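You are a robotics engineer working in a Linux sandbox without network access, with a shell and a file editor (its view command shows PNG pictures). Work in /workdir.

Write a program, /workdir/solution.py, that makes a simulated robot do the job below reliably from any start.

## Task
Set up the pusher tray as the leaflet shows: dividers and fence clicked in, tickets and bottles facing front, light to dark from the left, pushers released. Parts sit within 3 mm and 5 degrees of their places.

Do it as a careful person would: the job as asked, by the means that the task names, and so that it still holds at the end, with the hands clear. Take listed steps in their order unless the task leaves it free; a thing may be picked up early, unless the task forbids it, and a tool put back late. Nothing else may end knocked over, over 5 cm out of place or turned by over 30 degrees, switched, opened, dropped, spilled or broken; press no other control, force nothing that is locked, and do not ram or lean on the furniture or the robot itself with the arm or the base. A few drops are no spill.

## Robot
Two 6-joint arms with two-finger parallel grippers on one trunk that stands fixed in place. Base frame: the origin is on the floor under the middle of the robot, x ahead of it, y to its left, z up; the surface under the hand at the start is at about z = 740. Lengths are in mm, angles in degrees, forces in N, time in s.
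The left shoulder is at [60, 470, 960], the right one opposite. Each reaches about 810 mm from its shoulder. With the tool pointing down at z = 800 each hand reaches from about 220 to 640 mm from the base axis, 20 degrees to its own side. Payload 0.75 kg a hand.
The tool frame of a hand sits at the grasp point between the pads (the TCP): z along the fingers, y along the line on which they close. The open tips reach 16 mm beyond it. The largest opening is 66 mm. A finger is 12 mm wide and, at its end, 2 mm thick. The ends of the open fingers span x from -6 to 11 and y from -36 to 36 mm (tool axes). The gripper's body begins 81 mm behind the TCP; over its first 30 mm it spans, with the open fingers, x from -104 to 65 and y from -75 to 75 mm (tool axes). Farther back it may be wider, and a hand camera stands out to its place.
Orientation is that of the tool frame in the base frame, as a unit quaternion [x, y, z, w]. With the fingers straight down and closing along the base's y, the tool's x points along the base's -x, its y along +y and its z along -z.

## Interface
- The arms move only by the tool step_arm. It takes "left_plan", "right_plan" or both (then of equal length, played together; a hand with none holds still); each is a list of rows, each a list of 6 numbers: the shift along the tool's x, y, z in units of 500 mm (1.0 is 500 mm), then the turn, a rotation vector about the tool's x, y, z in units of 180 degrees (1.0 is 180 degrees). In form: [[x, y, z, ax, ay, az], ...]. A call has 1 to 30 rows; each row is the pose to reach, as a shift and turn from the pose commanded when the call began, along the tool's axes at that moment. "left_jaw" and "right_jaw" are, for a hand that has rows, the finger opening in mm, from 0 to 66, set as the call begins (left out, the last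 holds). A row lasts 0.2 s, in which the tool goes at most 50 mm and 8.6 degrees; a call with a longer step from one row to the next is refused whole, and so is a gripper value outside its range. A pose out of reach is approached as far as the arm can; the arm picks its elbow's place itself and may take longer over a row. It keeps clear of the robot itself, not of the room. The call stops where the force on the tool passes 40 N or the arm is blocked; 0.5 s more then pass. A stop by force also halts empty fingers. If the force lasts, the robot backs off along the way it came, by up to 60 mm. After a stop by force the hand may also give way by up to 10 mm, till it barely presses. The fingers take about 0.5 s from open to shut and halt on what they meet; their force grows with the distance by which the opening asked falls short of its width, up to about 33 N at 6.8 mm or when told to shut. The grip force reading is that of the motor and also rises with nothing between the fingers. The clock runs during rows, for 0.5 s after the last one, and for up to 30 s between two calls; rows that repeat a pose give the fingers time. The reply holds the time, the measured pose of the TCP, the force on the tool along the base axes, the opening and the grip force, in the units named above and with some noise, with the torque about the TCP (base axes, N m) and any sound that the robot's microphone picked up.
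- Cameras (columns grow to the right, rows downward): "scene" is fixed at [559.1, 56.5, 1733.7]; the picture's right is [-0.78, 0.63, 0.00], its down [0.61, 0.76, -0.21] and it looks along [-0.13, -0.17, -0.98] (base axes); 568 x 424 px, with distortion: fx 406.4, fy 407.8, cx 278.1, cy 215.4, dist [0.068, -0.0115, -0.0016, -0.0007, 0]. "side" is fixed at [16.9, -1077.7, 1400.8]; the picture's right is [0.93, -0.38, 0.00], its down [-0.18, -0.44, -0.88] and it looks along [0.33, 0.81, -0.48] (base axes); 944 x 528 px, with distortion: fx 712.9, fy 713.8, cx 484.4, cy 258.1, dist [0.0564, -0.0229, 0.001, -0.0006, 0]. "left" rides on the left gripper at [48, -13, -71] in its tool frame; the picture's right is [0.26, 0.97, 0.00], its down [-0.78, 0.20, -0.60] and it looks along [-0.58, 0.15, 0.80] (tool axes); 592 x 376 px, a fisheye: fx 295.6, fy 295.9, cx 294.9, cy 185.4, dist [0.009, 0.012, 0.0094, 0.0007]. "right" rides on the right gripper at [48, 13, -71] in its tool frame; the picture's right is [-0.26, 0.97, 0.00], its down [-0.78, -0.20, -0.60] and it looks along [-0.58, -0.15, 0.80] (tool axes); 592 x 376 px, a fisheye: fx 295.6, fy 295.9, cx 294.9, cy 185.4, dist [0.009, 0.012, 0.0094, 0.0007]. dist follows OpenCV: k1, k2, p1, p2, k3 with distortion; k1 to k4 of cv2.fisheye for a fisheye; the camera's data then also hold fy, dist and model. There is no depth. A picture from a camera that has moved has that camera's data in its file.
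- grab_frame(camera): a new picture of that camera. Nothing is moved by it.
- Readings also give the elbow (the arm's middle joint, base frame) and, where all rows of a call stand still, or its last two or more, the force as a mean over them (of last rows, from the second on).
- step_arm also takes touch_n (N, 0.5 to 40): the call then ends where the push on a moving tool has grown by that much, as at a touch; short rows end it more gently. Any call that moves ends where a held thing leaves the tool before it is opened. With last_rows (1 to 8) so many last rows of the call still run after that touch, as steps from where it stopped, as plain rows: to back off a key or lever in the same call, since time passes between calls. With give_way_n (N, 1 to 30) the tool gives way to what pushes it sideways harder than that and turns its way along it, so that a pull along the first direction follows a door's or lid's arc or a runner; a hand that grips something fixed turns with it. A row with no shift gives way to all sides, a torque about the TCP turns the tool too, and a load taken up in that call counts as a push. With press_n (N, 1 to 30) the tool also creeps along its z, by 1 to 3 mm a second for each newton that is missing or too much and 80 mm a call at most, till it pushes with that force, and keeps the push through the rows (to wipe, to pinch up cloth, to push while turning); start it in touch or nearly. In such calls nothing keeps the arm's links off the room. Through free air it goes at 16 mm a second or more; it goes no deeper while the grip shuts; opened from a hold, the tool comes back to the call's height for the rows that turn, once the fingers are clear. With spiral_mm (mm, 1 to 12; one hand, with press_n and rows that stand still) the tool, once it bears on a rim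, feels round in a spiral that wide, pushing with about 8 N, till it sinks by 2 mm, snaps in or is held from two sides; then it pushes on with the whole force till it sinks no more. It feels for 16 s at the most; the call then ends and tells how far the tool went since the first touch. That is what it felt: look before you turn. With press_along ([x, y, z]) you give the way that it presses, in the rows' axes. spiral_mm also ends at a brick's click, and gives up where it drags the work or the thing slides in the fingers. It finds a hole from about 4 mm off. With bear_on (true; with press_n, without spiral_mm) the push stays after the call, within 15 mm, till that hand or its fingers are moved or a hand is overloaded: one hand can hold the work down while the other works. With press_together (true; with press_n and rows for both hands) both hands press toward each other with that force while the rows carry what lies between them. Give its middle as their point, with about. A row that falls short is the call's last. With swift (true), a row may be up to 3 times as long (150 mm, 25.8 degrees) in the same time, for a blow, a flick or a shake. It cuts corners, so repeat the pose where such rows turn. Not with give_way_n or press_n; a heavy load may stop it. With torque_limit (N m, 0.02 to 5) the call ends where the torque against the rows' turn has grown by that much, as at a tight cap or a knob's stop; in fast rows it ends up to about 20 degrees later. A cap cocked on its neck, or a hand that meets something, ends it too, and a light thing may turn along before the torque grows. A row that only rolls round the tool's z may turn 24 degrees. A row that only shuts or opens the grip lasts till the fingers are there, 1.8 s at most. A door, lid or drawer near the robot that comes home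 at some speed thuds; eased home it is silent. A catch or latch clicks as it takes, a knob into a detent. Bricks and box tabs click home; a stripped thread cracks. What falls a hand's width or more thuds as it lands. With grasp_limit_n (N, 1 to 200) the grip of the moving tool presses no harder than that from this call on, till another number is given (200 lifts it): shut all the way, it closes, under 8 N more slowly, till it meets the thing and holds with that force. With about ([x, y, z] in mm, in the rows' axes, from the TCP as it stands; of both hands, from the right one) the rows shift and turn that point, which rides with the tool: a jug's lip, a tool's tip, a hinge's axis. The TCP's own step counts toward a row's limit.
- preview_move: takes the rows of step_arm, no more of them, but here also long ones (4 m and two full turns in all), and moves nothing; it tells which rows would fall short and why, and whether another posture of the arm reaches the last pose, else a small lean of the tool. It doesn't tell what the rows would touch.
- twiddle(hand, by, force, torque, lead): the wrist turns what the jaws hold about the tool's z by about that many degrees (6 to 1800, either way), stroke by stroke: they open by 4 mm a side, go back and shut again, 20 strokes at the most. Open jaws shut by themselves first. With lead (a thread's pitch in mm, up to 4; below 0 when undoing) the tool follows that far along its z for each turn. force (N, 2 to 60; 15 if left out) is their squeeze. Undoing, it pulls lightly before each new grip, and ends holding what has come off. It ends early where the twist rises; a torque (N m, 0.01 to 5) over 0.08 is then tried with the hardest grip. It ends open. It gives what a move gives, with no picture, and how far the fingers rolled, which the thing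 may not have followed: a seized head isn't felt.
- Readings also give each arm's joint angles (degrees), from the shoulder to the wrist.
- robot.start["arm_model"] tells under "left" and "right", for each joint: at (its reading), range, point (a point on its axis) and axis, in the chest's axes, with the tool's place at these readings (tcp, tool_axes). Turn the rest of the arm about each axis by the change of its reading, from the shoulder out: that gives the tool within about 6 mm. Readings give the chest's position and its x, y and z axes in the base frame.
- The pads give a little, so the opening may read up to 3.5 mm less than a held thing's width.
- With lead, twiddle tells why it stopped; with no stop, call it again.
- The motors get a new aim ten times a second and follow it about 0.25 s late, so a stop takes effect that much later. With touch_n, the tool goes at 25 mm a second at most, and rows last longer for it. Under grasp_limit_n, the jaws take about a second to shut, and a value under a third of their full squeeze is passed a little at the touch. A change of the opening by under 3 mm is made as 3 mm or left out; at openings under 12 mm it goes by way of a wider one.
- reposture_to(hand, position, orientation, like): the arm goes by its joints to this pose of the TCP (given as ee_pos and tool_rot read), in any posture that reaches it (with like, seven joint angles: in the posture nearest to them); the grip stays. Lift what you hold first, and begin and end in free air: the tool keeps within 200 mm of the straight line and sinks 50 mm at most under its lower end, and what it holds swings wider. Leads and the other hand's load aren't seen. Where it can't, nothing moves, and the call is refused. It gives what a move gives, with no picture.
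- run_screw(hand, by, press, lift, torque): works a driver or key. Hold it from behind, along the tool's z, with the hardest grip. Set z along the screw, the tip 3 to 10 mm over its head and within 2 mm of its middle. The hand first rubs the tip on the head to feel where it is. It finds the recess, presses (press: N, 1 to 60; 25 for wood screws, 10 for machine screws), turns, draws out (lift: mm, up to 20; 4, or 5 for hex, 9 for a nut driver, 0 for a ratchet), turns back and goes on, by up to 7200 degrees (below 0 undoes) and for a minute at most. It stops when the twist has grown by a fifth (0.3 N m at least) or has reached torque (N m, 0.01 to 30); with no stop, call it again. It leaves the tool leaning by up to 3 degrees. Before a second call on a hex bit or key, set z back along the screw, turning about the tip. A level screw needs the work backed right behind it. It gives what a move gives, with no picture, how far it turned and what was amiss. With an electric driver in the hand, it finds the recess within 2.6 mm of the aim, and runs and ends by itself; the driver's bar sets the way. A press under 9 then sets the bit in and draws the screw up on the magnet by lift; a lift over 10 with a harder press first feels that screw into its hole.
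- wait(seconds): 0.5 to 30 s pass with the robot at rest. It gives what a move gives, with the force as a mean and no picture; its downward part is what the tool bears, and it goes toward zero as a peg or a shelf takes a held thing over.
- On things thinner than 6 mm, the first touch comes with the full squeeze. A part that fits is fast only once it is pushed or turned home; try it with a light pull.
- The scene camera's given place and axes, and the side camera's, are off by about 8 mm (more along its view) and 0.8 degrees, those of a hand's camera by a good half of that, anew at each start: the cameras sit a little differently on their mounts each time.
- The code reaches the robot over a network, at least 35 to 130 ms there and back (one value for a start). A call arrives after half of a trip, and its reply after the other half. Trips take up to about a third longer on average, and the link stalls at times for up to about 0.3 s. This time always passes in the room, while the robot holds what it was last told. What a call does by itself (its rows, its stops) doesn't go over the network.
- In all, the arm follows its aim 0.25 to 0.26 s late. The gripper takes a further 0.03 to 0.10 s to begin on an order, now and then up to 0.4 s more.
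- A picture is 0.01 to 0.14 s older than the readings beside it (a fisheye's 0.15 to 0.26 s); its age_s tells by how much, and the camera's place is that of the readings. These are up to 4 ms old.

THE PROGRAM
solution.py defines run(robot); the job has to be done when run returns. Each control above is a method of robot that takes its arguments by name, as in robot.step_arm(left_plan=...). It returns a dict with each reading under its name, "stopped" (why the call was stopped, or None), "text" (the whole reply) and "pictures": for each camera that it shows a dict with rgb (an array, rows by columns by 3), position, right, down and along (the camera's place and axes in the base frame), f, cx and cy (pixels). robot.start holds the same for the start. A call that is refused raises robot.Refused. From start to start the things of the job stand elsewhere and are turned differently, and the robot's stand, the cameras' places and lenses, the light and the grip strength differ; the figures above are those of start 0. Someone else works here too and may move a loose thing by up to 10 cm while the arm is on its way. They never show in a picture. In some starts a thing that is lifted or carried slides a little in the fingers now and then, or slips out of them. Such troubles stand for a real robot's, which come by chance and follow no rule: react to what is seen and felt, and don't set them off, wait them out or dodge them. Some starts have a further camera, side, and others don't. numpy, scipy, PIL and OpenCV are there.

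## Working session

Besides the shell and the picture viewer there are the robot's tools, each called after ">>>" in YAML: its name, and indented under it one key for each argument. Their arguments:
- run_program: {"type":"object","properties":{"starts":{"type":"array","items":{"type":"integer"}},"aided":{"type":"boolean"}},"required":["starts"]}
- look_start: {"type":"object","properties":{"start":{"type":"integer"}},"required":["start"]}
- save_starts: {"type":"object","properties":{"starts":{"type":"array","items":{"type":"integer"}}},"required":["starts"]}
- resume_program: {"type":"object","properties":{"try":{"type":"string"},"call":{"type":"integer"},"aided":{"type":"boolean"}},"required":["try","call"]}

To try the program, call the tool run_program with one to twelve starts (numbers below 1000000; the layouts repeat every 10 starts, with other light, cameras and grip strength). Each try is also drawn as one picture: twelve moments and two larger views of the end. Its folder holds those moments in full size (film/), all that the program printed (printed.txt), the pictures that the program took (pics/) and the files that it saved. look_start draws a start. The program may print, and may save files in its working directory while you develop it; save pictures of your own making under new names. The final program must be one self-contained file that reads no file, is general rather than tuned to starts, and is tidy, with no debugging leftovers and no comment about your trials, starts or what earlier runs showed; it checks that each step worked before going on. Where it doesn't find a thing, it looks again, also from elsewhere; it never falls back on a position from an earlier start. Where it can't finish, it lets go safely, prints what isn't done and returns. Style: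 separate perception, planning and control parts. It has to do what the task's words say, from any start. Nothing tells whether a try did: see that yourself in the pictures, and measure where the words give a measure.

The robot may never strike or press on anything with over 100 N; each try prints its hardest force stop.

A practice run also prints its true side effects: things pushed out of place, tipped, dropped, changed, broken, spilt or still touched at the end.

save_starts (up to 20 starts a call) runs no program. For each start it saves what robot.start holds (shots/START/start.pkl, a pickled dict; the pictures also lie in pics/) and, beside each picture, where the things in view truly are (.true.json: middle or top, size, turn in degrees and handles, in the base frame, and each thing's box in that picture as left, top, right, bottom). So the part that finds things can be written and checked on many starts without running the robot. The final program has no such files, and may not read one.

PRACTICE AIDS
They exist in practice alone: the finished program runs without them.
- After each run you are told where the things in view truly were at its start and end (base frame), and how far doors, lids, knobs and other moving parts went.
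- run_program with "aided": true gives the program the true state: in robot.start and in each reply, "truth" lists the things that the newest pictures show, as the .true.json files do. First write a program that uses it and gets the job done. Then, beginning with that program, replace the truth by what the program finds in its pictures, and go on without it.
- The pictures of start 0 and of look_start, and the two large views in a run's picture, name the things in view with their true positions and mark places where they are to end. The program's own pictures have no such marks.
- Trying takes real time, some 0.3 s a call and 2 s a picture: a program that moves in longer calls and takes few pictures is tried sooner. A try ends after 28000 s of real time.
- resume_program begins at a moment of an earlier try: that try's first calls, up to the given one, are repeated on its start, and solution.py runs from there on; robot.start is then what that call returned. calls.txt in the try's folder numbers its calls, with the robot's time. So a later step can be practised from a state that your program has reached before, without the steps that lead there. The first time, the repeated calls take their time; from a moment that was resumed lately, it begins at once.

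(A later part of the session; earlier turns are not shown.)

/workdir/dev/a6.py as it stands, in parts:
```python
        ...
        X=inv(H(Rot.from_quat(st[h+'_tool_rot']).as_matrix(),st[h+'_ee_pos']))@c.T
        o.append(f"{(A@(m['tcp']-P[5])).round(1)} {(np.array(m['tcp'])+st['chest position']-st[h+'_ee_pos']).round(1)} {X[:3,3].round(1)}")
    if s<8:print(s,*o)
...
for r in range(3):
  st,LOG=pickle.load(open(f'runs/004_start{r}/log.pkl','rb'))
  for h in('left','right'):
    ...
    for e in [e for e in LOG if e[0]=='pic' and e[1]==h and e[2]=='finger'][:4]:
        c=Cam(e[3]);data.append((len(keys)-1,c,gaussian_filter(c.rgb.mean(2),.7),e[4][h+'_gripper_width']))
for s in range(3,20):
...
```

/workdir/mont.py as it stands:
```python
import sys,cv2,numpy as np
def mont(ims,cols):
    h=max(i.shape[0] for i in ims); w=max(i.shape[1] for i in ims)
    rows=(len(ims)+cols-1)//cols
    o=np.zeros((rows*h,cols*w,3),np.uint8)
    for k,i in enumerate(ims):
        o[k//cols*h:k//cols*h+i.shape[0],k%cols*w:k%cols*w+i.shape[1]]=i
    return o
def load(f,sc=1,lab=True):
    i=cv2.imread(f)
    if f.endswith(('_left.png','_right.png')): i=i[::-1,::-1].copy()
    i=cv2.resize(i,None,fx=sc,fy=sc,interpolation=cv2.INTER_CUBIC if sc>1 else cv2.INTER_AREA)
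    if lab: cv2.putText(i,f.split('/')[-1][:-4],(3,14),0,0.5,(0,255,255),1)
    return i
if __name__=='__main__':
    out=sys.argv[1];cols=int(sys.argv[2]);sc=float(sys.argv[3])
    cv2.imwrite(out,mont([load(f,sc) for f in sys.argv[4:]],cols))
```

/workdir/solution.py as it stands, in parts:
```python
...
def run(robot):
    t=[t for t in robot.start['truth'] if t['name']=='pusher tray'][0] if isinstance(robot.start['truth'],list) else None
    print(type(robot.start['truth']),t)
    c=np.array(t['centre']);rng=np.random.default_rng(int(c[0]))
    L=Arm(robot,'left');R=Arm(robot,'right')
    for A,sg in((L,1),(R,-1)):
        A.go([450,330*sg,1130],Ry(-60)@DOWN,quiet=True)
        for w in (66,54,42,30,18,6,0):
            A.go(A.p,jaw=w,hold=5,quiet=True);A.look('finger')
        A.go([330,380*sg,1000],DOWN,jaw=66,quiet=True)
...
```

View /workdir/v/a.png

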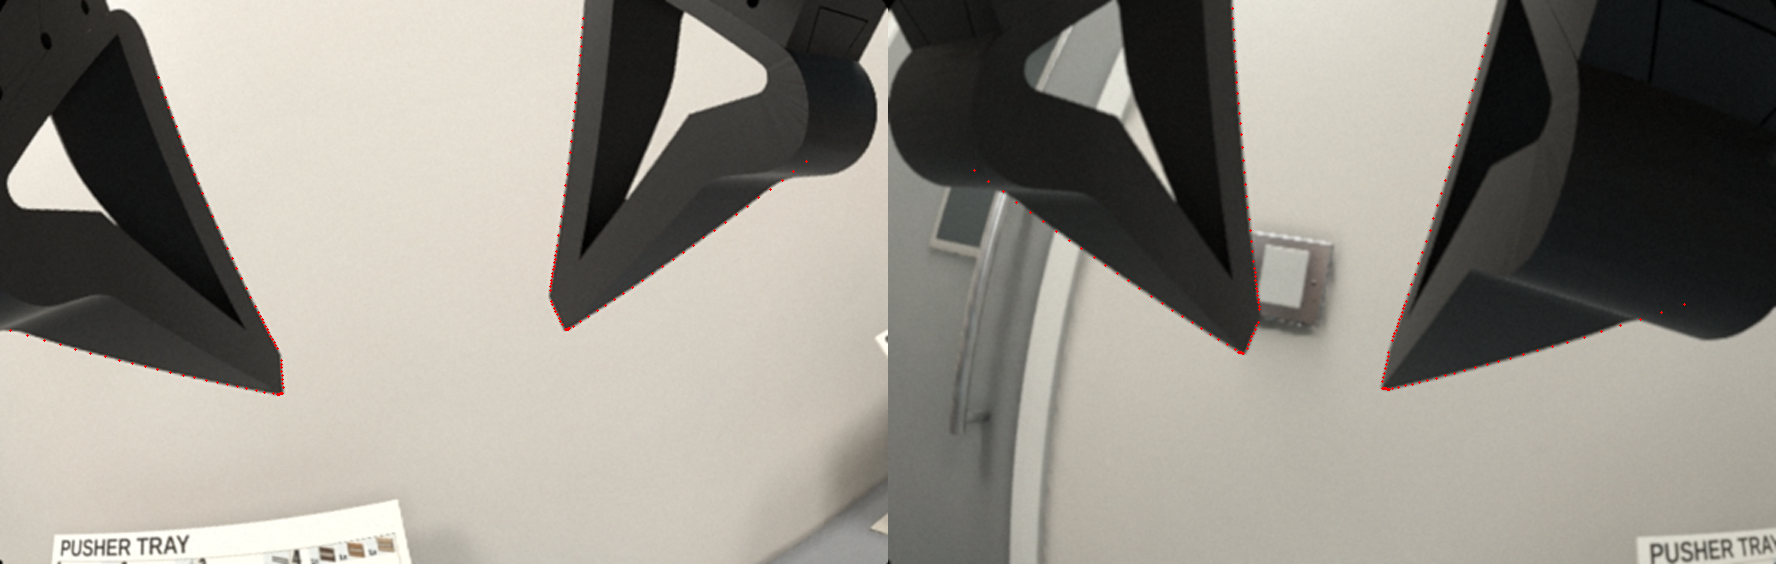

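```bash
cd /workdir && mkdir -p src && cat > src/a_geometry.py <<'E'
import numpy as np
import cv2
from scipy.spatial.transform import Rotation


# ======================================================================================
# Geometry: poses are 4 x 4 matrices, lengths are in mm and angles in degrees
# ======================================================================================

def turn(vector):
    """Rotation matrix of a rotation vector."""
    return cv2.Rodrigues(np.radians(np.asarray(vector, float)))[0]


def turn_vector(matrix):
    return Rotation.from_matrix(matrix[:3, :3]).as_rotvec(degrees=True)


def pose(position=(0, 0, 0), rotation=None):
    matrix = np.eye(4)
    matrix[:3, 3] = position
    if rotation is not None:
        matrix[:3, :3] = rotation
    return matrix


def shift(x=0.0, y=0.0, z=0.0):
    return pose((x, y, z))


def spin(x=0.0, y=0.0, z=0.0):
    return pose(rotation=turn((x, y, z)))


def nudge(six):
    """Pose of a shift and a rotation vector."""
    return pose(six[:3], turn(six[3:6]))


def as_six(matrix):
    return np.r_[matrix[:3, 3], turn_vector(matrix)]


def inverse(matrix):
    return pose(-matrix[:3, :3].T @ matrix[:3, 3], matrix[:3, :3].T)


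def carry(matrix, points):
    return np.asarray(points, float) @ matrix[:3, :3].T + matrix[:3, 3]


def flat_pose(x, y, z, yaw):
    return pose((x, y, z), turn((0, 0, yaw)))


def yaw_of(matrix):
    return np.degrees(np.arctan2(matrix[1, 0], matrix[0, 0]))


def wrap(angle, period=360.0):
    return (angle + period / 2) % period - period / 2


def unit(vectors):
    return vectors / (np.linalg.norm(vectors, axis=-1, keepdims=True) + 1e-12)


def norm(vector):
    return float(np.linalg.norm(vector))


def jacobian(function, x, step=1e-3):
    """Value and forward-difference derivative of a vector function."""
    value = function(x)
    columns = [(function(x + step * e) - value) / step for e in np.eye(len(x))]
    return value, np.stack(columns, axis=-1)


FINGERS_DOWN = pose(rotation=np.diag([-1.0, 1.0, -1.0]))
E
cat > src/b_kin.py <<'E'


class Linkage:
    """Kinematics of one arm, built from the robot's own description of it."""

    def __init__(self, model, chest):
        moving = [i for i, (low, high) in enumerate(model["range"]) if high > low]
        self.moving = moving
        self.home = np.array(model["at"])[moving]
        self.limits = np.array(model["range"])[moving]
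        self.points = carry(chest, np.array(model["point"])[moving])
        self.axes = unit(np.array(model["axis"])[moving] @ chest[:3, :3].T)
        left, _, right = np.linalg.svd(np.array(model["tool_axes"]).T)
        self.home_tool = chest @ pose(model["tcp"], left @ right)
        self.shoulder = self.points[1]
        self.wrist_back = norm(self.home_tool[:3, 3] - self.points[4])

    def chain(self, angles):
        """Tool pose, and a point on the axis of each joint with the axis's direction."""
        moved = np.eye(4)
        points, axes = np.empty((6, 3)), np.empty((6, 3))
        for i in range(6):
            points[i] = carry(moved, self.points[i])
            axes[i] = moved[:3, :3] @ self.axes[i]
            rotation = turn(self.axes[i] * (angles[i] - self.home[i]))
            moved = moved @ pose(self.points[i] - rotation @ self.points[i], rotation)
        return moved @ self.home_tool, points, axes

    def forward(self, angles):
        return self.chain(angles)[0]

    def rates(self, angles):
        """Tool pose, and the tool's shift and turn (base axes) for a degree of each joint."""
        tool, points, axes = self.chain(angles)
        return tool, np.vstack([np.radians(np.cross(axes, tool[:3, 3] - points)).T, axes.T])

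    def solve(self, goal, angles):
        """Joint angles near the given ones that reach the goal, or None."""
        angles = np.array(angles, float)
        for _ in range(40):
            tool, rates = self.rates(angles)
            miss = np.r_[goal[:3, 3] - tool[:3, 3], turn_vector(goal[:3, :3] @ tool[:3, :3].T)]
            if np.abs(miss).max() < 2e-3:
                return angles
            step = np.linalg.solve(rates.T @ rates + 1e-4 * np.eye(6), rates.T @ miss)
            angles += step / max(1.0, np.abs(step).max() / 20)
        return None

    def stretch(self, tool):
        """Distance from the shoulder to the wrist."""
        return norm(tool[:3, 3] - self.wrist_back * tool[:3, 2] - self.shoulder)
E
cat > src/c_view.py <<'E'


# ======================================================================================
# Perception: cameras and fitting of edge models
# ======================================================================================

class View:
    """One picture with its lens model; `blocked` marks the pixels that the fingers hide."""

    def __init__(self, picture):
        self.rgb = np.ascontiguousarray(picture["rgb"][..., :3], np.uint8)
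        self.size = np.array(self.rgb.shape[1::-1])
        self.focal = np.array([picture["f"], picture.get("fy", picture["f"])])
        self.centre = np.array([picture["cx"], picture["cy"]])
        self.dist = np.r_[picture.get("dist", []), np.zeros(5)][:5]
        self.fisheye = picture.get("model") == "fisheye"
        left, _, right = np.linalg.svd(np.c_[picture["right"], picture["down"], picture["along"]])
        self.stated = pose(picture["position"], left @ right)
        self.pose = self.stated
        self.blocked = np.zeros(self.rgb.shape[:2], np.uint8)
        self.smooth = cv2.GaussianBlur(self.rgb.astype(np.float32), (0, 0), 0.7)
        self.grey = self.smooth.mean(axis=2)

    def project(self, points):
        """Pixels of points given in the camera's frame."""
        k = self.dist
        if self.fisheye:
            radius = np.hypot(points[..., 0], points[..., 1]) + 1e-9
            angle = np.arctan2(radius, points[..., 2])
            a2 = np.minimum(angle * angle, 2.5)
            bent = angle * (1 + a2 * (k[0] + a2 * (k[1] + a2 * (k[2] + a2 * k[3]))))
            return points[..., :2] * (bent / radius)[..., None] * self.focal + self.centre
        depth = np.maximum(points[..., 2], 1.0)
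        x, y = points[..., 0] / depth, points[..., 1] / depth
        r2 = np.minimum(x * x + y * y, 2.0)
        gain = 1 + r2 * (k[0] + r2 * (k[1] + r2 * k[4]))
        bent = np.stack([x * gain + 2 * k[2] * x * y + k[3] * (r2 + 2 * x * x),
                         y * gain + k[2] * (r2 + 2 * y * y) + 2 * k[3] * x * y], axis=-1)
        return bent * self.focal + self.centre

    def pixels(self, points, frame=None):
        """Pixels of points given in the room, or in a frame that stands in the room."""
        to_camera = inverse(self.pose) if frame is None else inverse(self.pose) @ frame
        return self.project(carry(to_camera, points))

    def shows(self, pixels, border=3):
        """Which pixels lie in the picture and are not hidden by the fingers."""
        inside = ((pixels > border) & (pixels < self.size - 1 - border)).all(axis=-1)
        index = np.clip(np.round(pixels), 0, self.size - 1).astype(int)
        return inside & (self.blocked[index[..., 1], index[..., 0]] == 0)


def sample(image, pixels):
    """Bilinear values of an image at an array of pixels."""
    flat = np.asarray(pixels, np.float32).reshape(-1, 2)
    width = 4096
    padded = np.zeros((-(-max(len(flat), 1) // width) * width, 2), np.float32)
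    padded[:len(flat)] = flat
    values = cv2.remap(image, padded.reshape(-1, width, 2), None, cv2.INTER_LINEAR,
                       borderMode=cv2.BORDER_REPLICATE)
    values = values.reshape((-1,) + image.shape[2:])[:len(flat)]
    return values.reshape(pixels.shape[:-1] + image.shape[2:])


class Edges:
    """Points along the straight edges of a thing, in the thing's own frame.

    An edge is (start, end, bright, faces): `bright` points to its brighter side, and `faces` holds
    the normal of a face that has to be in view, and optionally of one that has to be turned away.
    """

    def __init__(self, edges, spacing=4.0):
        rows = []
        for index, (start, end, bright, faces) in enumerate(edges):
            start, end = np.array(start, float), np.array(end, float)
            count = max(2, int(round(norm(end - start) / spacing)))
            seen, unseen = (list(faces) + [(0, 0, 0)] * 2)[:2]
            for part in (np.arange(count) + 0.5) / count:
                rows.append(np.r_[start + part * (end - start), unit(end - start), bright, seen, unseen, index])
        self.rows = np.array(rows)

    points = property(lambda self: self.rows[:, 0:3])
    along = property(lambda self: self.rows[:, 3:6])
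    bright = property(lambda self: self.rows[:, 6:9])
    edge = property(lambda self: self.rows[:, 15].astype(int))

    def facing(self, eye):
        """Which points show as an edge from the given place."""
        sight = unit(eye - self.points)
        seen, unseen = self.rows[:, 9:12], self.rows[:, 12:15]
        return (((sight * seen).sum(axis=1) > 0.04) | ~seen.any(axis=1)) & \
               (((sight * unseen).sum(axis=1) < -0.02) | ~unseen.any(axis=1))


def box_outline(low, high, sign=1.0, skip=()):
    """The edges that can form the outline of a box; sign 1 for a box darker than what lies behind."""
    corners = np.array([low, high], float)
    edges = []
    for axis in range(3):
        a, b = (axis + 1) % 3, (axis + 2) % 3
        for i in (0, 1):
            for j in (0, 1):
                start, first, second = corners[0].copy(), np.zeros(3), np.zeros(3)
                start[a], start[b] = corners[i, a], corners[j, b]
                end = start.copy()
                end[axis] = corners[1, axis]
                first[a], second[b] = 2 * i - 1, 2 * j - 1
                for seen, unseen in ((first, second), (second, first)):
                    if not any((seen == s).all() or (unseen == s).all() for s in np.array(skip)):
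                        edges.append((start, end, sign * (first + second), (seen, unseen)))
    return edges


def hidden_by(boxes, eye, points):
    """Which points lie behind one of the boxes (frame, low corner, high corner)."""
    hidden = np.zeros(len(points), bool)
    for frame, low, high in boxes:
        back = inverse(frame)
        origin = carry(back, eye)
        way = carry(back, points) - origin
        way[np.abs(way) < 1e-9] = 1e-9
        first, second = (low - origin) / way, (high - origin) / way
        enter, leave = np.minimum(first, second).max(axis=1), np.maximum(first, second).min(axis=1)
        hidden |= (enter < leave) & (leave > 0) & (enter < 1 - 4 / np.linalg.norm(way, axis=1))
    return hidden


def edge_pixels(view, edges, placed, boxes=()):
    """Indices, pixels and bright-side normals of the edge points in view; `placed` maps to the camera."""
    eye = inverse(placed)[:3, 3]
    pixels = view.project(carry(placed, edges.points))
    index = np.flatnonzero(edges.facing(eye) & view.shows(pixels))
    index = index[~hidden_by(boxes, eye, edges.points[index])]
    pixels, points = pixels[index], edges.points[index]
    along = view.project(carry(placed, points + 0.1 * edges.along[index])) - pixels
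    normals = unit(along[:, ::-1] * [-1, 1])
    aside = view.project(carry(placed, points + 0.1 * edges.bright[index])) - pixels
    return index, pixels, normals * np.sign((aside * normals).sum(axis=1))[:, None]


def find_steps(image, pixels, normals, reach):
    """Offset along each normal to the best rise of the image within reach, and its steepness."""
    offsets = np.arange(-reach - 0.5, reach + 0.6, 0.5)
    profile = sample(image, pixels[:, None] + normals[:, None] * offsets[None, :, None])
    slope = profile[:, 2:] - profile[:, :-2]
    peaks = (slope[:, 1:-1] >= slope[:, :-2]) & (slope[:, 1:-1] >= slope[:, 2:])
    liking = np.sqrt(np.maximum(slope[:, 1:-1], 0)) * peaks * (1 - 0.4 * (offsets[2:-2] / reach) ** 2)
    best, row = liking.argmax(axis=1) + 1, np.arange(len(pixels))
    before, top, after = slope[row, best - 1], slope[row, best], slope[row, best + 1]
    between = np.clip(0.5 * (before - after) / np.minimum(before - 2 * top + after, -1e-6), -1, 1)
    return offsets[best + 1] + 0.5 * between, np.where(liking.max(axis=1) > 0, top, 0.0)


class Fit:
    """Result of an edge fit: parameters, what the picture tells of them, and the share of points found."""

    def __init__(self, x, information, found, looked_for):
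        self.x, self.information, self.found, self.looked_for = x, information, found, looked_for
        self.share = found / max(looked_for, 1)


def fit_edges(parts, spread, x=None, reaches=(12, 8, 5, 3, 2, 2), least_step=4.0):
    """Fit parameters so that edge models lie on the edges in pictures.

    A part is (view, image, edges, place, boxes); place(x) maps the edges' frame to the camera's.
    `spread` holds the standard deviations of the parameters about zero, or their covariance.
    """
    spread = np.asarray(spread, float)
    prior = np.linalg.inv(spread) if spread.ndim == 2 else np.diag(spread ** -2.0)
    x = np.zeros(len(prior)) if x is None else np.array(x, float)
    information, found, looked_for = 0 * prior, 0, 0
    for reach in reaches:
        matches, looked_for = [], 0
        for view, image, edges, place, boxes in parts:
            index, pixels, normals = edge_pixels(view, edges, place(x), boxes)
            looked_for += len(index)
            if len(index):
                offset, steepness = find_steps(image, pixels, normals, reach)
                good = steepness > least_step
                matches.append((view, place, edges.points[index[good]], normals[good],
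                                (pixels + normals * offset[:, None])[good]))
        if sum(len(match[2]) for match in matches) < 6:
            return Fit(x, 0 * prior, 0, looked_for)

        def misses(values):
            return np.concatenate([((view.project(carry(place(values), points)) - targets) * normals).sum(axis=1)
                                   for view, place, points, normals, targets in matches])

        miss, slopes = jacobian(misses, x)
        noise = 0.5 + 0.25 * reach
        step = np.zeros(len(x))
        for _ in range(4):
            weight = 1 / (1 + ((miss + slopes @ step) / (0.2 * reach)) ** 2) ** 2 / noise ** 2
            information = slopes.T @ (slopes * weight[:, None])
            step = -np.linalg.solve(information + prior, slopes.T @ (miss * weight) + prior @ x)
        x = x + step
        found = int((np.abs(miss + slopes @ step) < 0.8).sum())
    return Fit(x, information, found, looked_for)


def best_slide(view, image, edges, placed, boxes=(), reach=60, blur=2.0):
    """The shift in pixels that lays an edge model best on the picture, and the mean support there."""
    _, pixels, normals = edge_pixels(view, edges, placed, boxes)
    if len(pixels) < 6:
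        return np.zeros(2), 0.0
    soft = cv2.GaussianBlur(image, (0, 0), blur)
    slope = np.dstack([cv2.Sobel(soft, cv2.CV_32F, 1, 0), cv2.Sobel(soft, cv2.CV_32F, 0, 1)]) / 8
    slope /= np.linalg.norm(slope, axis=2, keepdims=True) + 8.0 / blur
    slope[view.blocked > 0] = 0
    slope = np.pad(slope, ((reach, reach), (reach, reach), (0, 0)))
    span = 2 * reach + 1
    support = np.zeros((span, span), np.float32)
    for (column, row), normal in zip(np.round(pixels).astype(int), normals.astype(np.float32)):
        support += slope[row:row + span, column:column + span] @ normal
    row, column = np.unravel_index(support.argmax(), support.shape)
    return np.array([column - reach, row - reach], float), float(support.max()) / len(pixels)
E
cat > src/d_fingers.py <<'E'


# One finger in the tool's frame; y counts outward from the face of its tip.
FINGER_TIP_NEAR, FINGER_TIP_FAR = (7.6, 0.05, 16.4), (-2.1, -0.1, 16.0)
FINGER_BACK = ((7.26, 1.79, 17.07), (17.4, 22.8, -31.6))
FINGER_FRONT = ((-2.1, -0.1, 16.0), (-24.17, 6.17, -45.16))
FINGER_HULLS = (
    [(7.6, 0, 16.5), (-2.1, 0, 16.2), (7.3, 1.8, 17.1), (-2.1, 1.8, 16.5), (19.5, 27.2, -42), (17, 5.5, -42),
     (-28.5, 7.3, -57), (-28.5, 20, -57), (-5, 26, -42)],
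    [(19, 5.5, -40), (19, 25.5, -40), (24, 5.5, -44), (24, 25.5, -44), (25, 6, -51), (25, 25.5, -51), (23, 7, -57),
     (23, 26, -57), (16, 7, -62), (16, 27, -62), (-30, 7.5, -62), (-30, 26, -62), (-30, 7.5, -75), (-30, 26, -75)])
# The hand cameras on their mounts, in the tool's frame, before calibration.
MOUNTS = {"left": pose((47.7, -12.6, -70.7), turn((-31.16, -23.98, 72.42))),
          "right": pose((48.3, 12.6, -70.8), turn((-25.68, -33.40, 100.78)))}


def finger_points(points, opening, side):
    return (np.array(points, float) + (0, opening / 2, 0)) * (1, side, 1)


def finger_edges(opening):
    edges = []
    for side in (1, -1):
        for ends, bright, trim in (((FINGER_TIP_NEAR, FINGER_TIP_FAR), (0, -side, 0), 0.15),
                                   (FINGER_BACK, (1, side, 1), 0.04), (FINGER_FRONT, (0, -side, 0), 0.04)):
            start, end = finger_points(ends, opening, side)
            edges.append((start + trim * (end - start), end - trim * (end - start), bright, ()))
    return Edges(edges, 1.2)


def finger_mask(view, mount, opening, margin=3):
    """Pixels that the fingers hide, with a margin."""
    mask = np.zeros(view.rgb.shape[:2], np.uint8)
    parts = np.linspace(0, 1, 9)[:, None]
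    for side in (1, -1):
        for hull in FINGER_HULLS:
            corners = carry(inverse(mount), finger_points(hull, opening, side))
            flat = (corners[:, :2] / np.maximum(corners[:, 2:], 1.0)).astype(np.float32)
            ring = corners[cv2.convexHull(flat, returnPoints=False)[:, 0]]
            outline = np.concatenate([a + parts * (b - a) for a, b in zip(ring, np.roll(ring, -1, axis=0))])
            cv2.fillPoly(mask, [np.round(view.project(outline)).astype(np.int32)], 1)
    return cv2.dilate(mask, cv2.getStructuringElement(cv2.MORPH_ELLIPSE, (2 * margin + 1,) * 2))


def calibrate_mount(hand, shots):
    """True place of a hand's camera in the tool's frame, from pictures of the fingers at known openings."""
    def place(x):
        return inverse(MOUNTS[hand] @ nudge(x))

    parts = [(view, np.minimum(view.grey, 160), finger_edges(opening), place, ()) for view, opening in shots]
    fit = fit_edges(parts, (3, 3, 6, 0.35, 0.35, 0.35), reaches=(40, 30, 20, 12, 6, 3, 2, 2), least_step=8)
    return MOUNTS[hand] @ nudge(fit.x), fit.share
E
cat > dev/u.py <<'E'
import sys,json,glob,os,pickle,time
sys.path.insert(0,'/workdir');os.chdir('/workdir')
for _f in sorted(glob.glob('/workdir/src/*.py')): exec(compile(open(_f).read(),_f,'exec'))
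from mont import mont
np.set_printoptions(precision=2,suppress=True,linewidth=200)
def show(c,sc=1.5,gam=1.0):
    im=(255*(c.rgb[...,::-1]/255.)**gam).astype(np.uint8)
    im=cv2.resize(im,None,fx=sc,fy=sc,interpolation=cv2.INTER_CUBIC)
    return im
def dots(im,uv,col=(0,0,255),sc=1.5,r=1):
    for p in (np.asarray(uv).reshape(-1,2)+.5)*sc-.5:
        if np.abs(p).max()<1e4: cv2.circle(im,tuple(np.round(p*16).astype(int)),int(r*16),col,-1,cv2.LINE_AA,4)
def maskline(im,view,sc=1.5):
    for c in cv2.findContours(view.blocked,cv2.RETR_LIST,cv2.CHAIN_APPROX_NONE)[0]: dots(im,c[::4,0],(0,255,255),sc,.7)
def flip(im): return im[::-1,::-1].copy()
def chest(st): return pose(st['chest position'])
def reading(o,h): return pose(o[h+'_ee_pos'],Rotation.from_quat(o[h+'_tool_rot']).as_matrix())
E
cat > dev/a7.py <<'E'
exec(open('/workdir/dev/u.py').read())
def tray_model(g):
    pitch,sw,sz,su0,hu,hv,top,pu,pw,pt,ph=g
    up=(0,0,1);e=[]
    for c in(-pitch,0,pitch):
        e+=[((su0+1,c-sw,sz),(pu-3,c-sw,sz),(0,1,0),(up,)),((su0+1,c+sw,sz),(pu-3,c+sw,sz),(0,-1,0),(up,)),((su0,c-sw+1,sz),(su0,c+sw-1,sz),(1,0,0),(up,))]
        e+=[x for x in box_outline((pu,c-pw,top+5),(pu+pt,c+pw,ph),-1,skip=[(0,0,-1)])]
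    e+=box_outline((-hu,-hv,0),(hu,hv,top))
    e.append(((-hu,-hv+5,top),(-hu,hv-5,top),(-1,0,-1),((-1,0,0),)))
    boxes=[(np.eye(4),np.array((pu-1,c-pw-1,top)),np.array((pu+pt+1,c+pw+1,ph+1))) for c in(-pitch,0,pitch)]+[(np.eye(4),np.array((pu,c-pw-1,top)),np.array((pu+20,c+pw+1,top+12))) for c in(-pitch,0,pitch)]
    return e,boxes
G0=np.array([52,4,18.1,-65,109,92,18,78,15,3,66.])
if __name__=='__main__':
  e,boxes=tray_model(G0);E=Edges(e);out=[];ims=[]
  for r in range(3):
    st,LOG=pickle.load(open(f'runs/004_start{r}/log.pkl','rb'));t=[t for t in st['truth'] if t['name']=='pusher tray'][0]
    Tt=flat_pose(*t['centre'][:2],740,t['yaw']+90)
    for h in('left','right'):
        fs=[(View(x[3]),x[4][h+'_gripper_width']) for x in LOG if x[0]=='pic' and x[1]==h and x[2]=='finger']
        mount,sh=calibrate_mount(h,[fs[0],fs[3]]);m2,_=calibrate_mount(h,[fs[1],fs[2]]);print(r,h,sh,as_six(inverse(MOUNTS[h])@mount),as_six(inverse(m2)@mount))
        shs=[]
        for x in LOG:
            if x[0]=='pic' and x[1]==h and x[2]!='finger':
                v=View(x[3]);v.blocked=finger_mask(v,mount,66);v.pose=reading(x[4],h)@mount;P0=inverse(v.pose)@Tt
                best=None
                for roll in(-3,0,3):
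                    s,sup=best_slide(v,v.grey,E,spin(0,0,roll)@P0,boxes,blur=3)
                    if best is None or sup>best[0]:best=(sup,s,roll)
                x0=np.r_[0,0,0,-np.degrees(best[1][1]/296),np.degrees(best[1][0]/296),best[2]]
                f=fit_edges([(v,v.grey,E,lambda x:nudge(x)@P0,boxes)],(15,15,15,5,5,5),x0,reaches=(20,16,12,8,5,3,2,2))
                shs.append(round(f.share,2));out.append(dict(r=r,h=h,v=v,P=nudge(f.x)@P0,Tt=Tt,mount=mount,o=x[4],tag=x[2],share=f.share,info=f.information))
                if len(shs) in(2,9,30) and r==0:
                    im=show(v,1,.7);dots(im,edge_pixels(v,E,nudge(f.x)@P0,boxes)[1],sc=1);maskline(im,v,1);ims.append(flip(im))
        print(shs)
  pickle.dump([{k:(v if k!='v' else None) for k,v in o.items()} for o in out],open('dev/trayfits.pkl','wb'))
  cv2.imwrite('v/a.png',mont(ims,3))
E
time python3 dev/a7.py
```

```text
0 left 0.9948453608247423 [ 2.17  2.97 -6.69 -0.22 -0.27 -0.24] [ 0.15  0.12 -0.15  0.04 -0.08  0.03]
[1.0, 0.78, 1.0, 0.8, 0.99, 0.71, 0.96, 0.76, 0.74, 0.72, 0.98, 0.99, 1.0, 0.75, 0.75, 0.7, 0.69, 0.78, 0.78, 0.99, 0.68, 0.74, 0.74, 0.64, 0.67, 0.61, 0.61, 0.76, 0.74, 0.62, 0.62, 0.66, 0.64, 0.71, 0.71, 0.71, 0.71, 0.7, 0.7, 0.7, 0.71, 0.75, 0.71, 0.75, 0.61, 0.73, 0.75, 0.66]
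0 right 0.9974226804123711 [-5.1  -0.86 -0.84  0.08 -0.12 -0.32] [-0.21  0.06 -0.15  0.    0.11 -0.02]
[0.86, 0.78, 0.81, 0.71, 0.75, 0.83, 0.9, 0.79, 0.89, 0.73, 0.77, 0.87, 0.81, 0.75, 0.91, 0.73, 0.8, 0.71, 0.76, 0.82, 0.93, 0.68, 0.76, 0.76, 0.76, 0.75, 0.75, 0.75, 0.76, 0.75, 0.76, 0.75, 0.75, 0.76, 0.75, 0.75, 0.76, 0.75, 0.75, 0.75, 0.74, 0.74, 0.75, 0.74, 0.75, 0.74, 0.75, 0.76]
1 left 0.9922680412371134 [-3.01 -0.15  3.45  0.15  0.25 -0.  ] [ 0.24  0.08 -0.18  0.02 -0.15  0.  ]
[0.86, 0.76, 0.76, 0.73, 0.8, 0.7, 0.76, 0.73, 0.76, 0.76, 0.81, 0.82, 0.8, 0.92, 0.65, 0.81, 0.83, 0.66, 0.81, 0.87, 0.95, 0.0, 0.69, 0.7, 0.67, 0.7, 0.68, 0.7, 0.73, 0.69, 0.7, 0.71, 0.69, 0.68, 0.69, 0.68, 0.69, 0.67, 0.7, 0.68, 0.68, 0.68, 0.7, 0.67, 0.72, 0.7, 0.66, 0.68]
1 right 1.0 [ 1.59 -1.17  9.19 -0.03  0.07  0.41] [-0.08  0.05 -0.05  0.03  0.05 -0.01]
[0.82, 0.73, 0.97, 0.94, 0.8, 0.87, 0.85, 0.93, 0.73, 0.79, 0.78, 0.82, 0.95, 0.61, 0.67, 0.85, 0.79, 0.75, 0.81, 0.91, 0.8, 0.77, 0.8, 0.79, 0.8, 0.8, 0.79, 0.79, 0.78, 0.79, 0.79, 0.81, 0.79, 0.77, 0.78, 0.75, 0.78, 0.79, 0.79, 0.8, 0.79, 0.8, 0.8, 0.76, 0.77, 0.79, 0.75, 0.8]
2 left 1.0 [ -3.61  -2.51 -10.62   0.34   0.2   -0.33] [ 0.04  0.05 -0.13  0.01 -0.02 -0.  ]
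[0.78, 0.67, 0.87, 0.72, 0.86, 0.86, 0.83, 0.81, 0.83, 0.88, 0.81, 0.87, 0.78, 0.8, 0.69, 0.76, 0.99, 0.98, 0.99, 0.99, 0.93, 0.96, 0.98, 0.98, 0.98, 0.98, 0.98, 0.98, 0.98, 0.98, 0.99, 0.98, 0.98, 0.99, 0.98, 1.0, 1.0, 1.0, 0.99, 0.98, 0.98, 0.98, 0.98, 0.98, 0.98, 0.98, 0.99, 0.98]
2 right 0.9587628865979382 [ 0.56  2.66  1.74  0.27  0.   -0.17] [ 0.08 -0.1   0.07 -0.01 -0.04 -0.01]
[0.96, 0.7, 0.67, 0.93, 0.94, 1.0, 0.9, 0.96, 0.97, 0.94, 0.49, 0.79, 0.99, 0.52, 1.0, 1.0, 0.7, 0.72, 0.99, 0.98, 0.76, 0.74, 0.74, 0.75, 0.75, 0.76, 0.76, 0.75, 0.75, 0.75, 0.76, 0.74, 0.76, 0.76, 0.75, 0.73, 0.73, 0.75, 0.75, 0.74, 0.76, 0.74, 0.75, 0.75, 0.75, 0.77, 0.76, 0.75]
real	0m29.725s
user	0m27.206s
sys	0m2.092s
```

View /workdir/v/a.png

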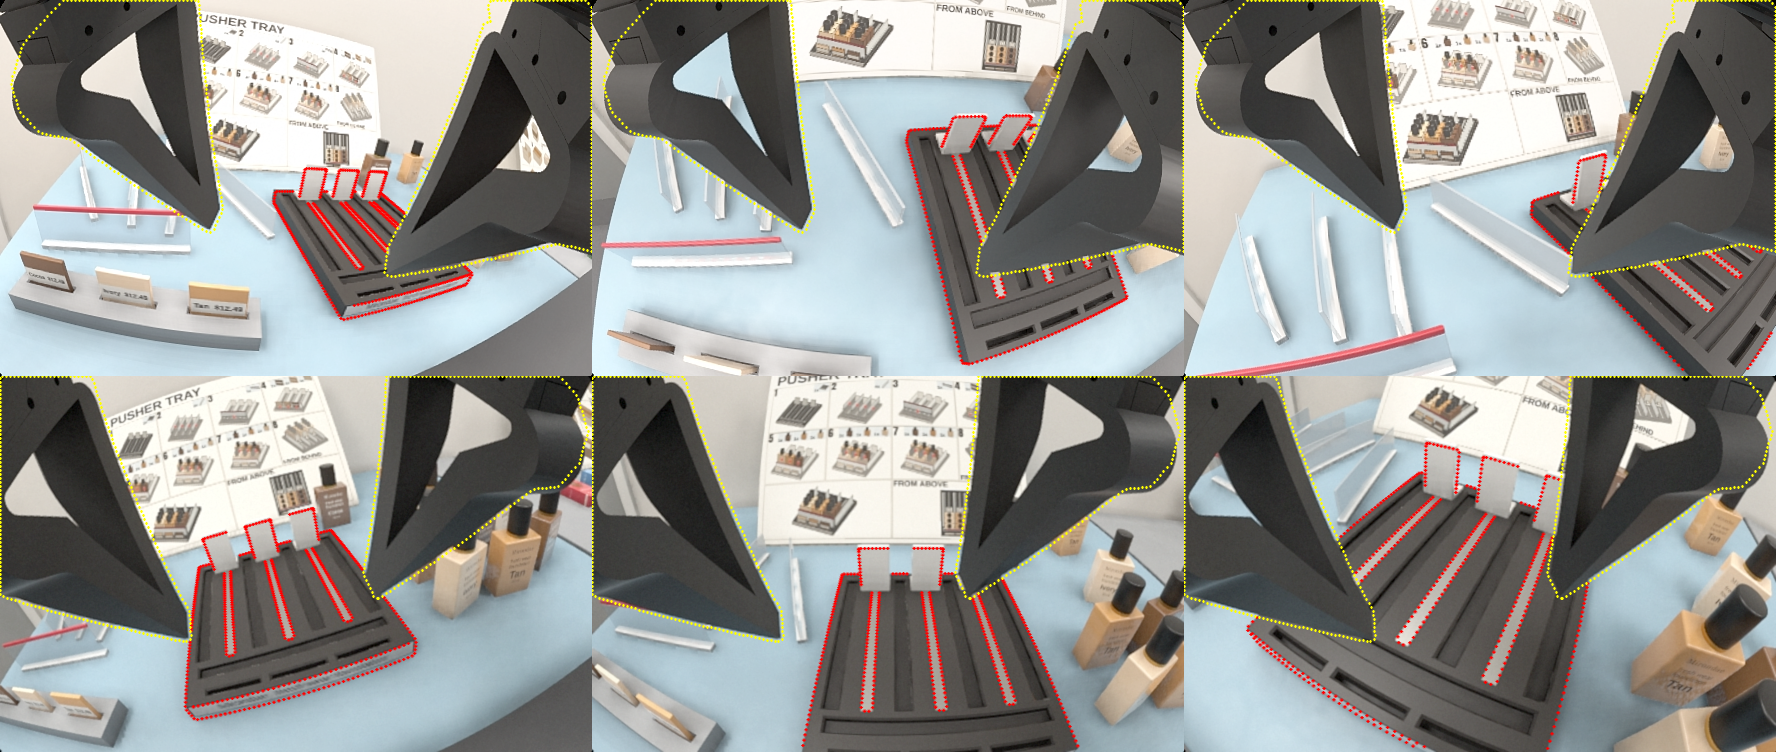

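```bash
cd /workdir && cat > dev/a8.py <<'E'
__name__='x';exec(open('/workdir/dev/a7.py').read())
fits=pickle.load(open('dev/trayfits.pkl','rb'));views=[]
for r in range(3):
    st,LOG=pickle.load(open(f'runs/004_start{r}/log.pkl','rb'))
    for h in('left','right'):
        views+=[x[3] for x in LOG if x[0]=='pic' and x[1]==h and x[2]!='finger']
use=[i for i,f in enumerate(fits) if f['tag']=='tray' and f['share']>.6]
V={}
for i in use:
    V[i]=View(views[i]);V[i].blocked=finger_mask(V[i],fits[i]['mount'],66)
g=G0.copy();P={i:fits[i]['P'] for i in use};free=[0,1,2,3,4,5,7,8,9,10];bias=0
def mk(g):
    e,b=tray_model(g);E=Edges(tray_model(G0)[0]);idx=E.edge
    e0=tray_model(G0)[0];A0=np.array([x[0] for x in e0],float);B0=np.array([x[1] for x in e0],float);A=np.array([x[0] for x in e],float);B=np.array([x[1] for x in e],float)
    f=np.linalg.norm(E.points-A0[idx],axis=1)/np.linalg.norm(B0-A0,axis=1)[idx]
    E.rows[:,:3]=A[idx]+f[:,None]*(B-A)[idx];return E,b
for it,reach in enumerate([8,6,4,3,2,2,2]):
    E,b=mk(g);dE=[(mk(g+1e-3*np.eye(len(g))[k])[0].points-E.points)/1e-3 for k in free]
    Hh=np.diag([1e-2]*len(free)+[1]).astype(float);Hh[4,4]=Hh[5,5]=1e6;gg=np.zeros(len(free)+1);keep={};allr=[]
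    for i in use:
        v=V[i];idx,px,n=edge_pixels(v,E,P[i],b);off,stp=find_steps(v.grey,px,n,reach);ok=stp>4;idx,px,n,off=idx[ok],px[ok],n[ok],off[ok]
        pts=E.points[idx]
        def fn(x): return ((v.project(carry(nudge(x[:6])@P[i],pts+sum(x[6+k]*dE[k][idx] for k in range(len(free)))))-px)*n).sum(1)-off+bias+x[-1]
        r,J=jacobian(fn,np.zeros(7+len(free)));w=1/(1+(r/(.2*reach))**2)**2;A=J.T@(J*w[:,None]);bb=J.T@(r*w);Ai=np.linalg.inv(A[:6,:6]+1e-4*np.eye(6))
        Hh+=A[6:,6:]-A[6:,:6]@Ai@A[:6,6:];gg+=bb[6:]-A[6:,:6]@Ai@bb[:6];keep[i]=(Ai,A[:6,6:],bb[:6]);allr.append(r)
    d=-np.linalg.solve(Hh,gg);g[free]+=d[:-1];bias+=d[-1]
    for i in use: Ai,B,bb=keep[i];P[i]=nudge(-Ai@(bb+B@d))@P[i]
    print(g,round(bias,2),np.median(np.abs(np.concatenate(allr))).round(3))
E
python3 dev/a8.py
```

```text
[ 52.1    4.03  17.97 -64.83 109.    92.    18.    76.42  15.15   2.8   68.5 ] -0.22 0.251
[ 52.12   4.01  17.89 -64.81 109.    92.    18.    75.45  15.05   2.95  70.04] -0.25 0.151
[ 52.12   4.    17.86 -64.82 109.    92.    18.    75.    14.93   2.96  70.73] -0.27 0.147
[ 52.12   3.99  17.86 -64.84 109.    92.    18.    74.77  14.85   2.96  71.07] -0.27 0.142
[ 52.12   4.    17.88 -64.88 109.    92.    18.    74.67  14.82   2.96  71.22] -0.27 0.137
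[ 52.12   4.01  17.9  -64.9  109.    92.    18.    74.6   14.81   2.95  71.33] -0.26 0.135
[ 52.11   4.01  17.92 -64.91 109.    92.    18.    74.55  14.79   2.94  71.42] -0.26 0.135
```

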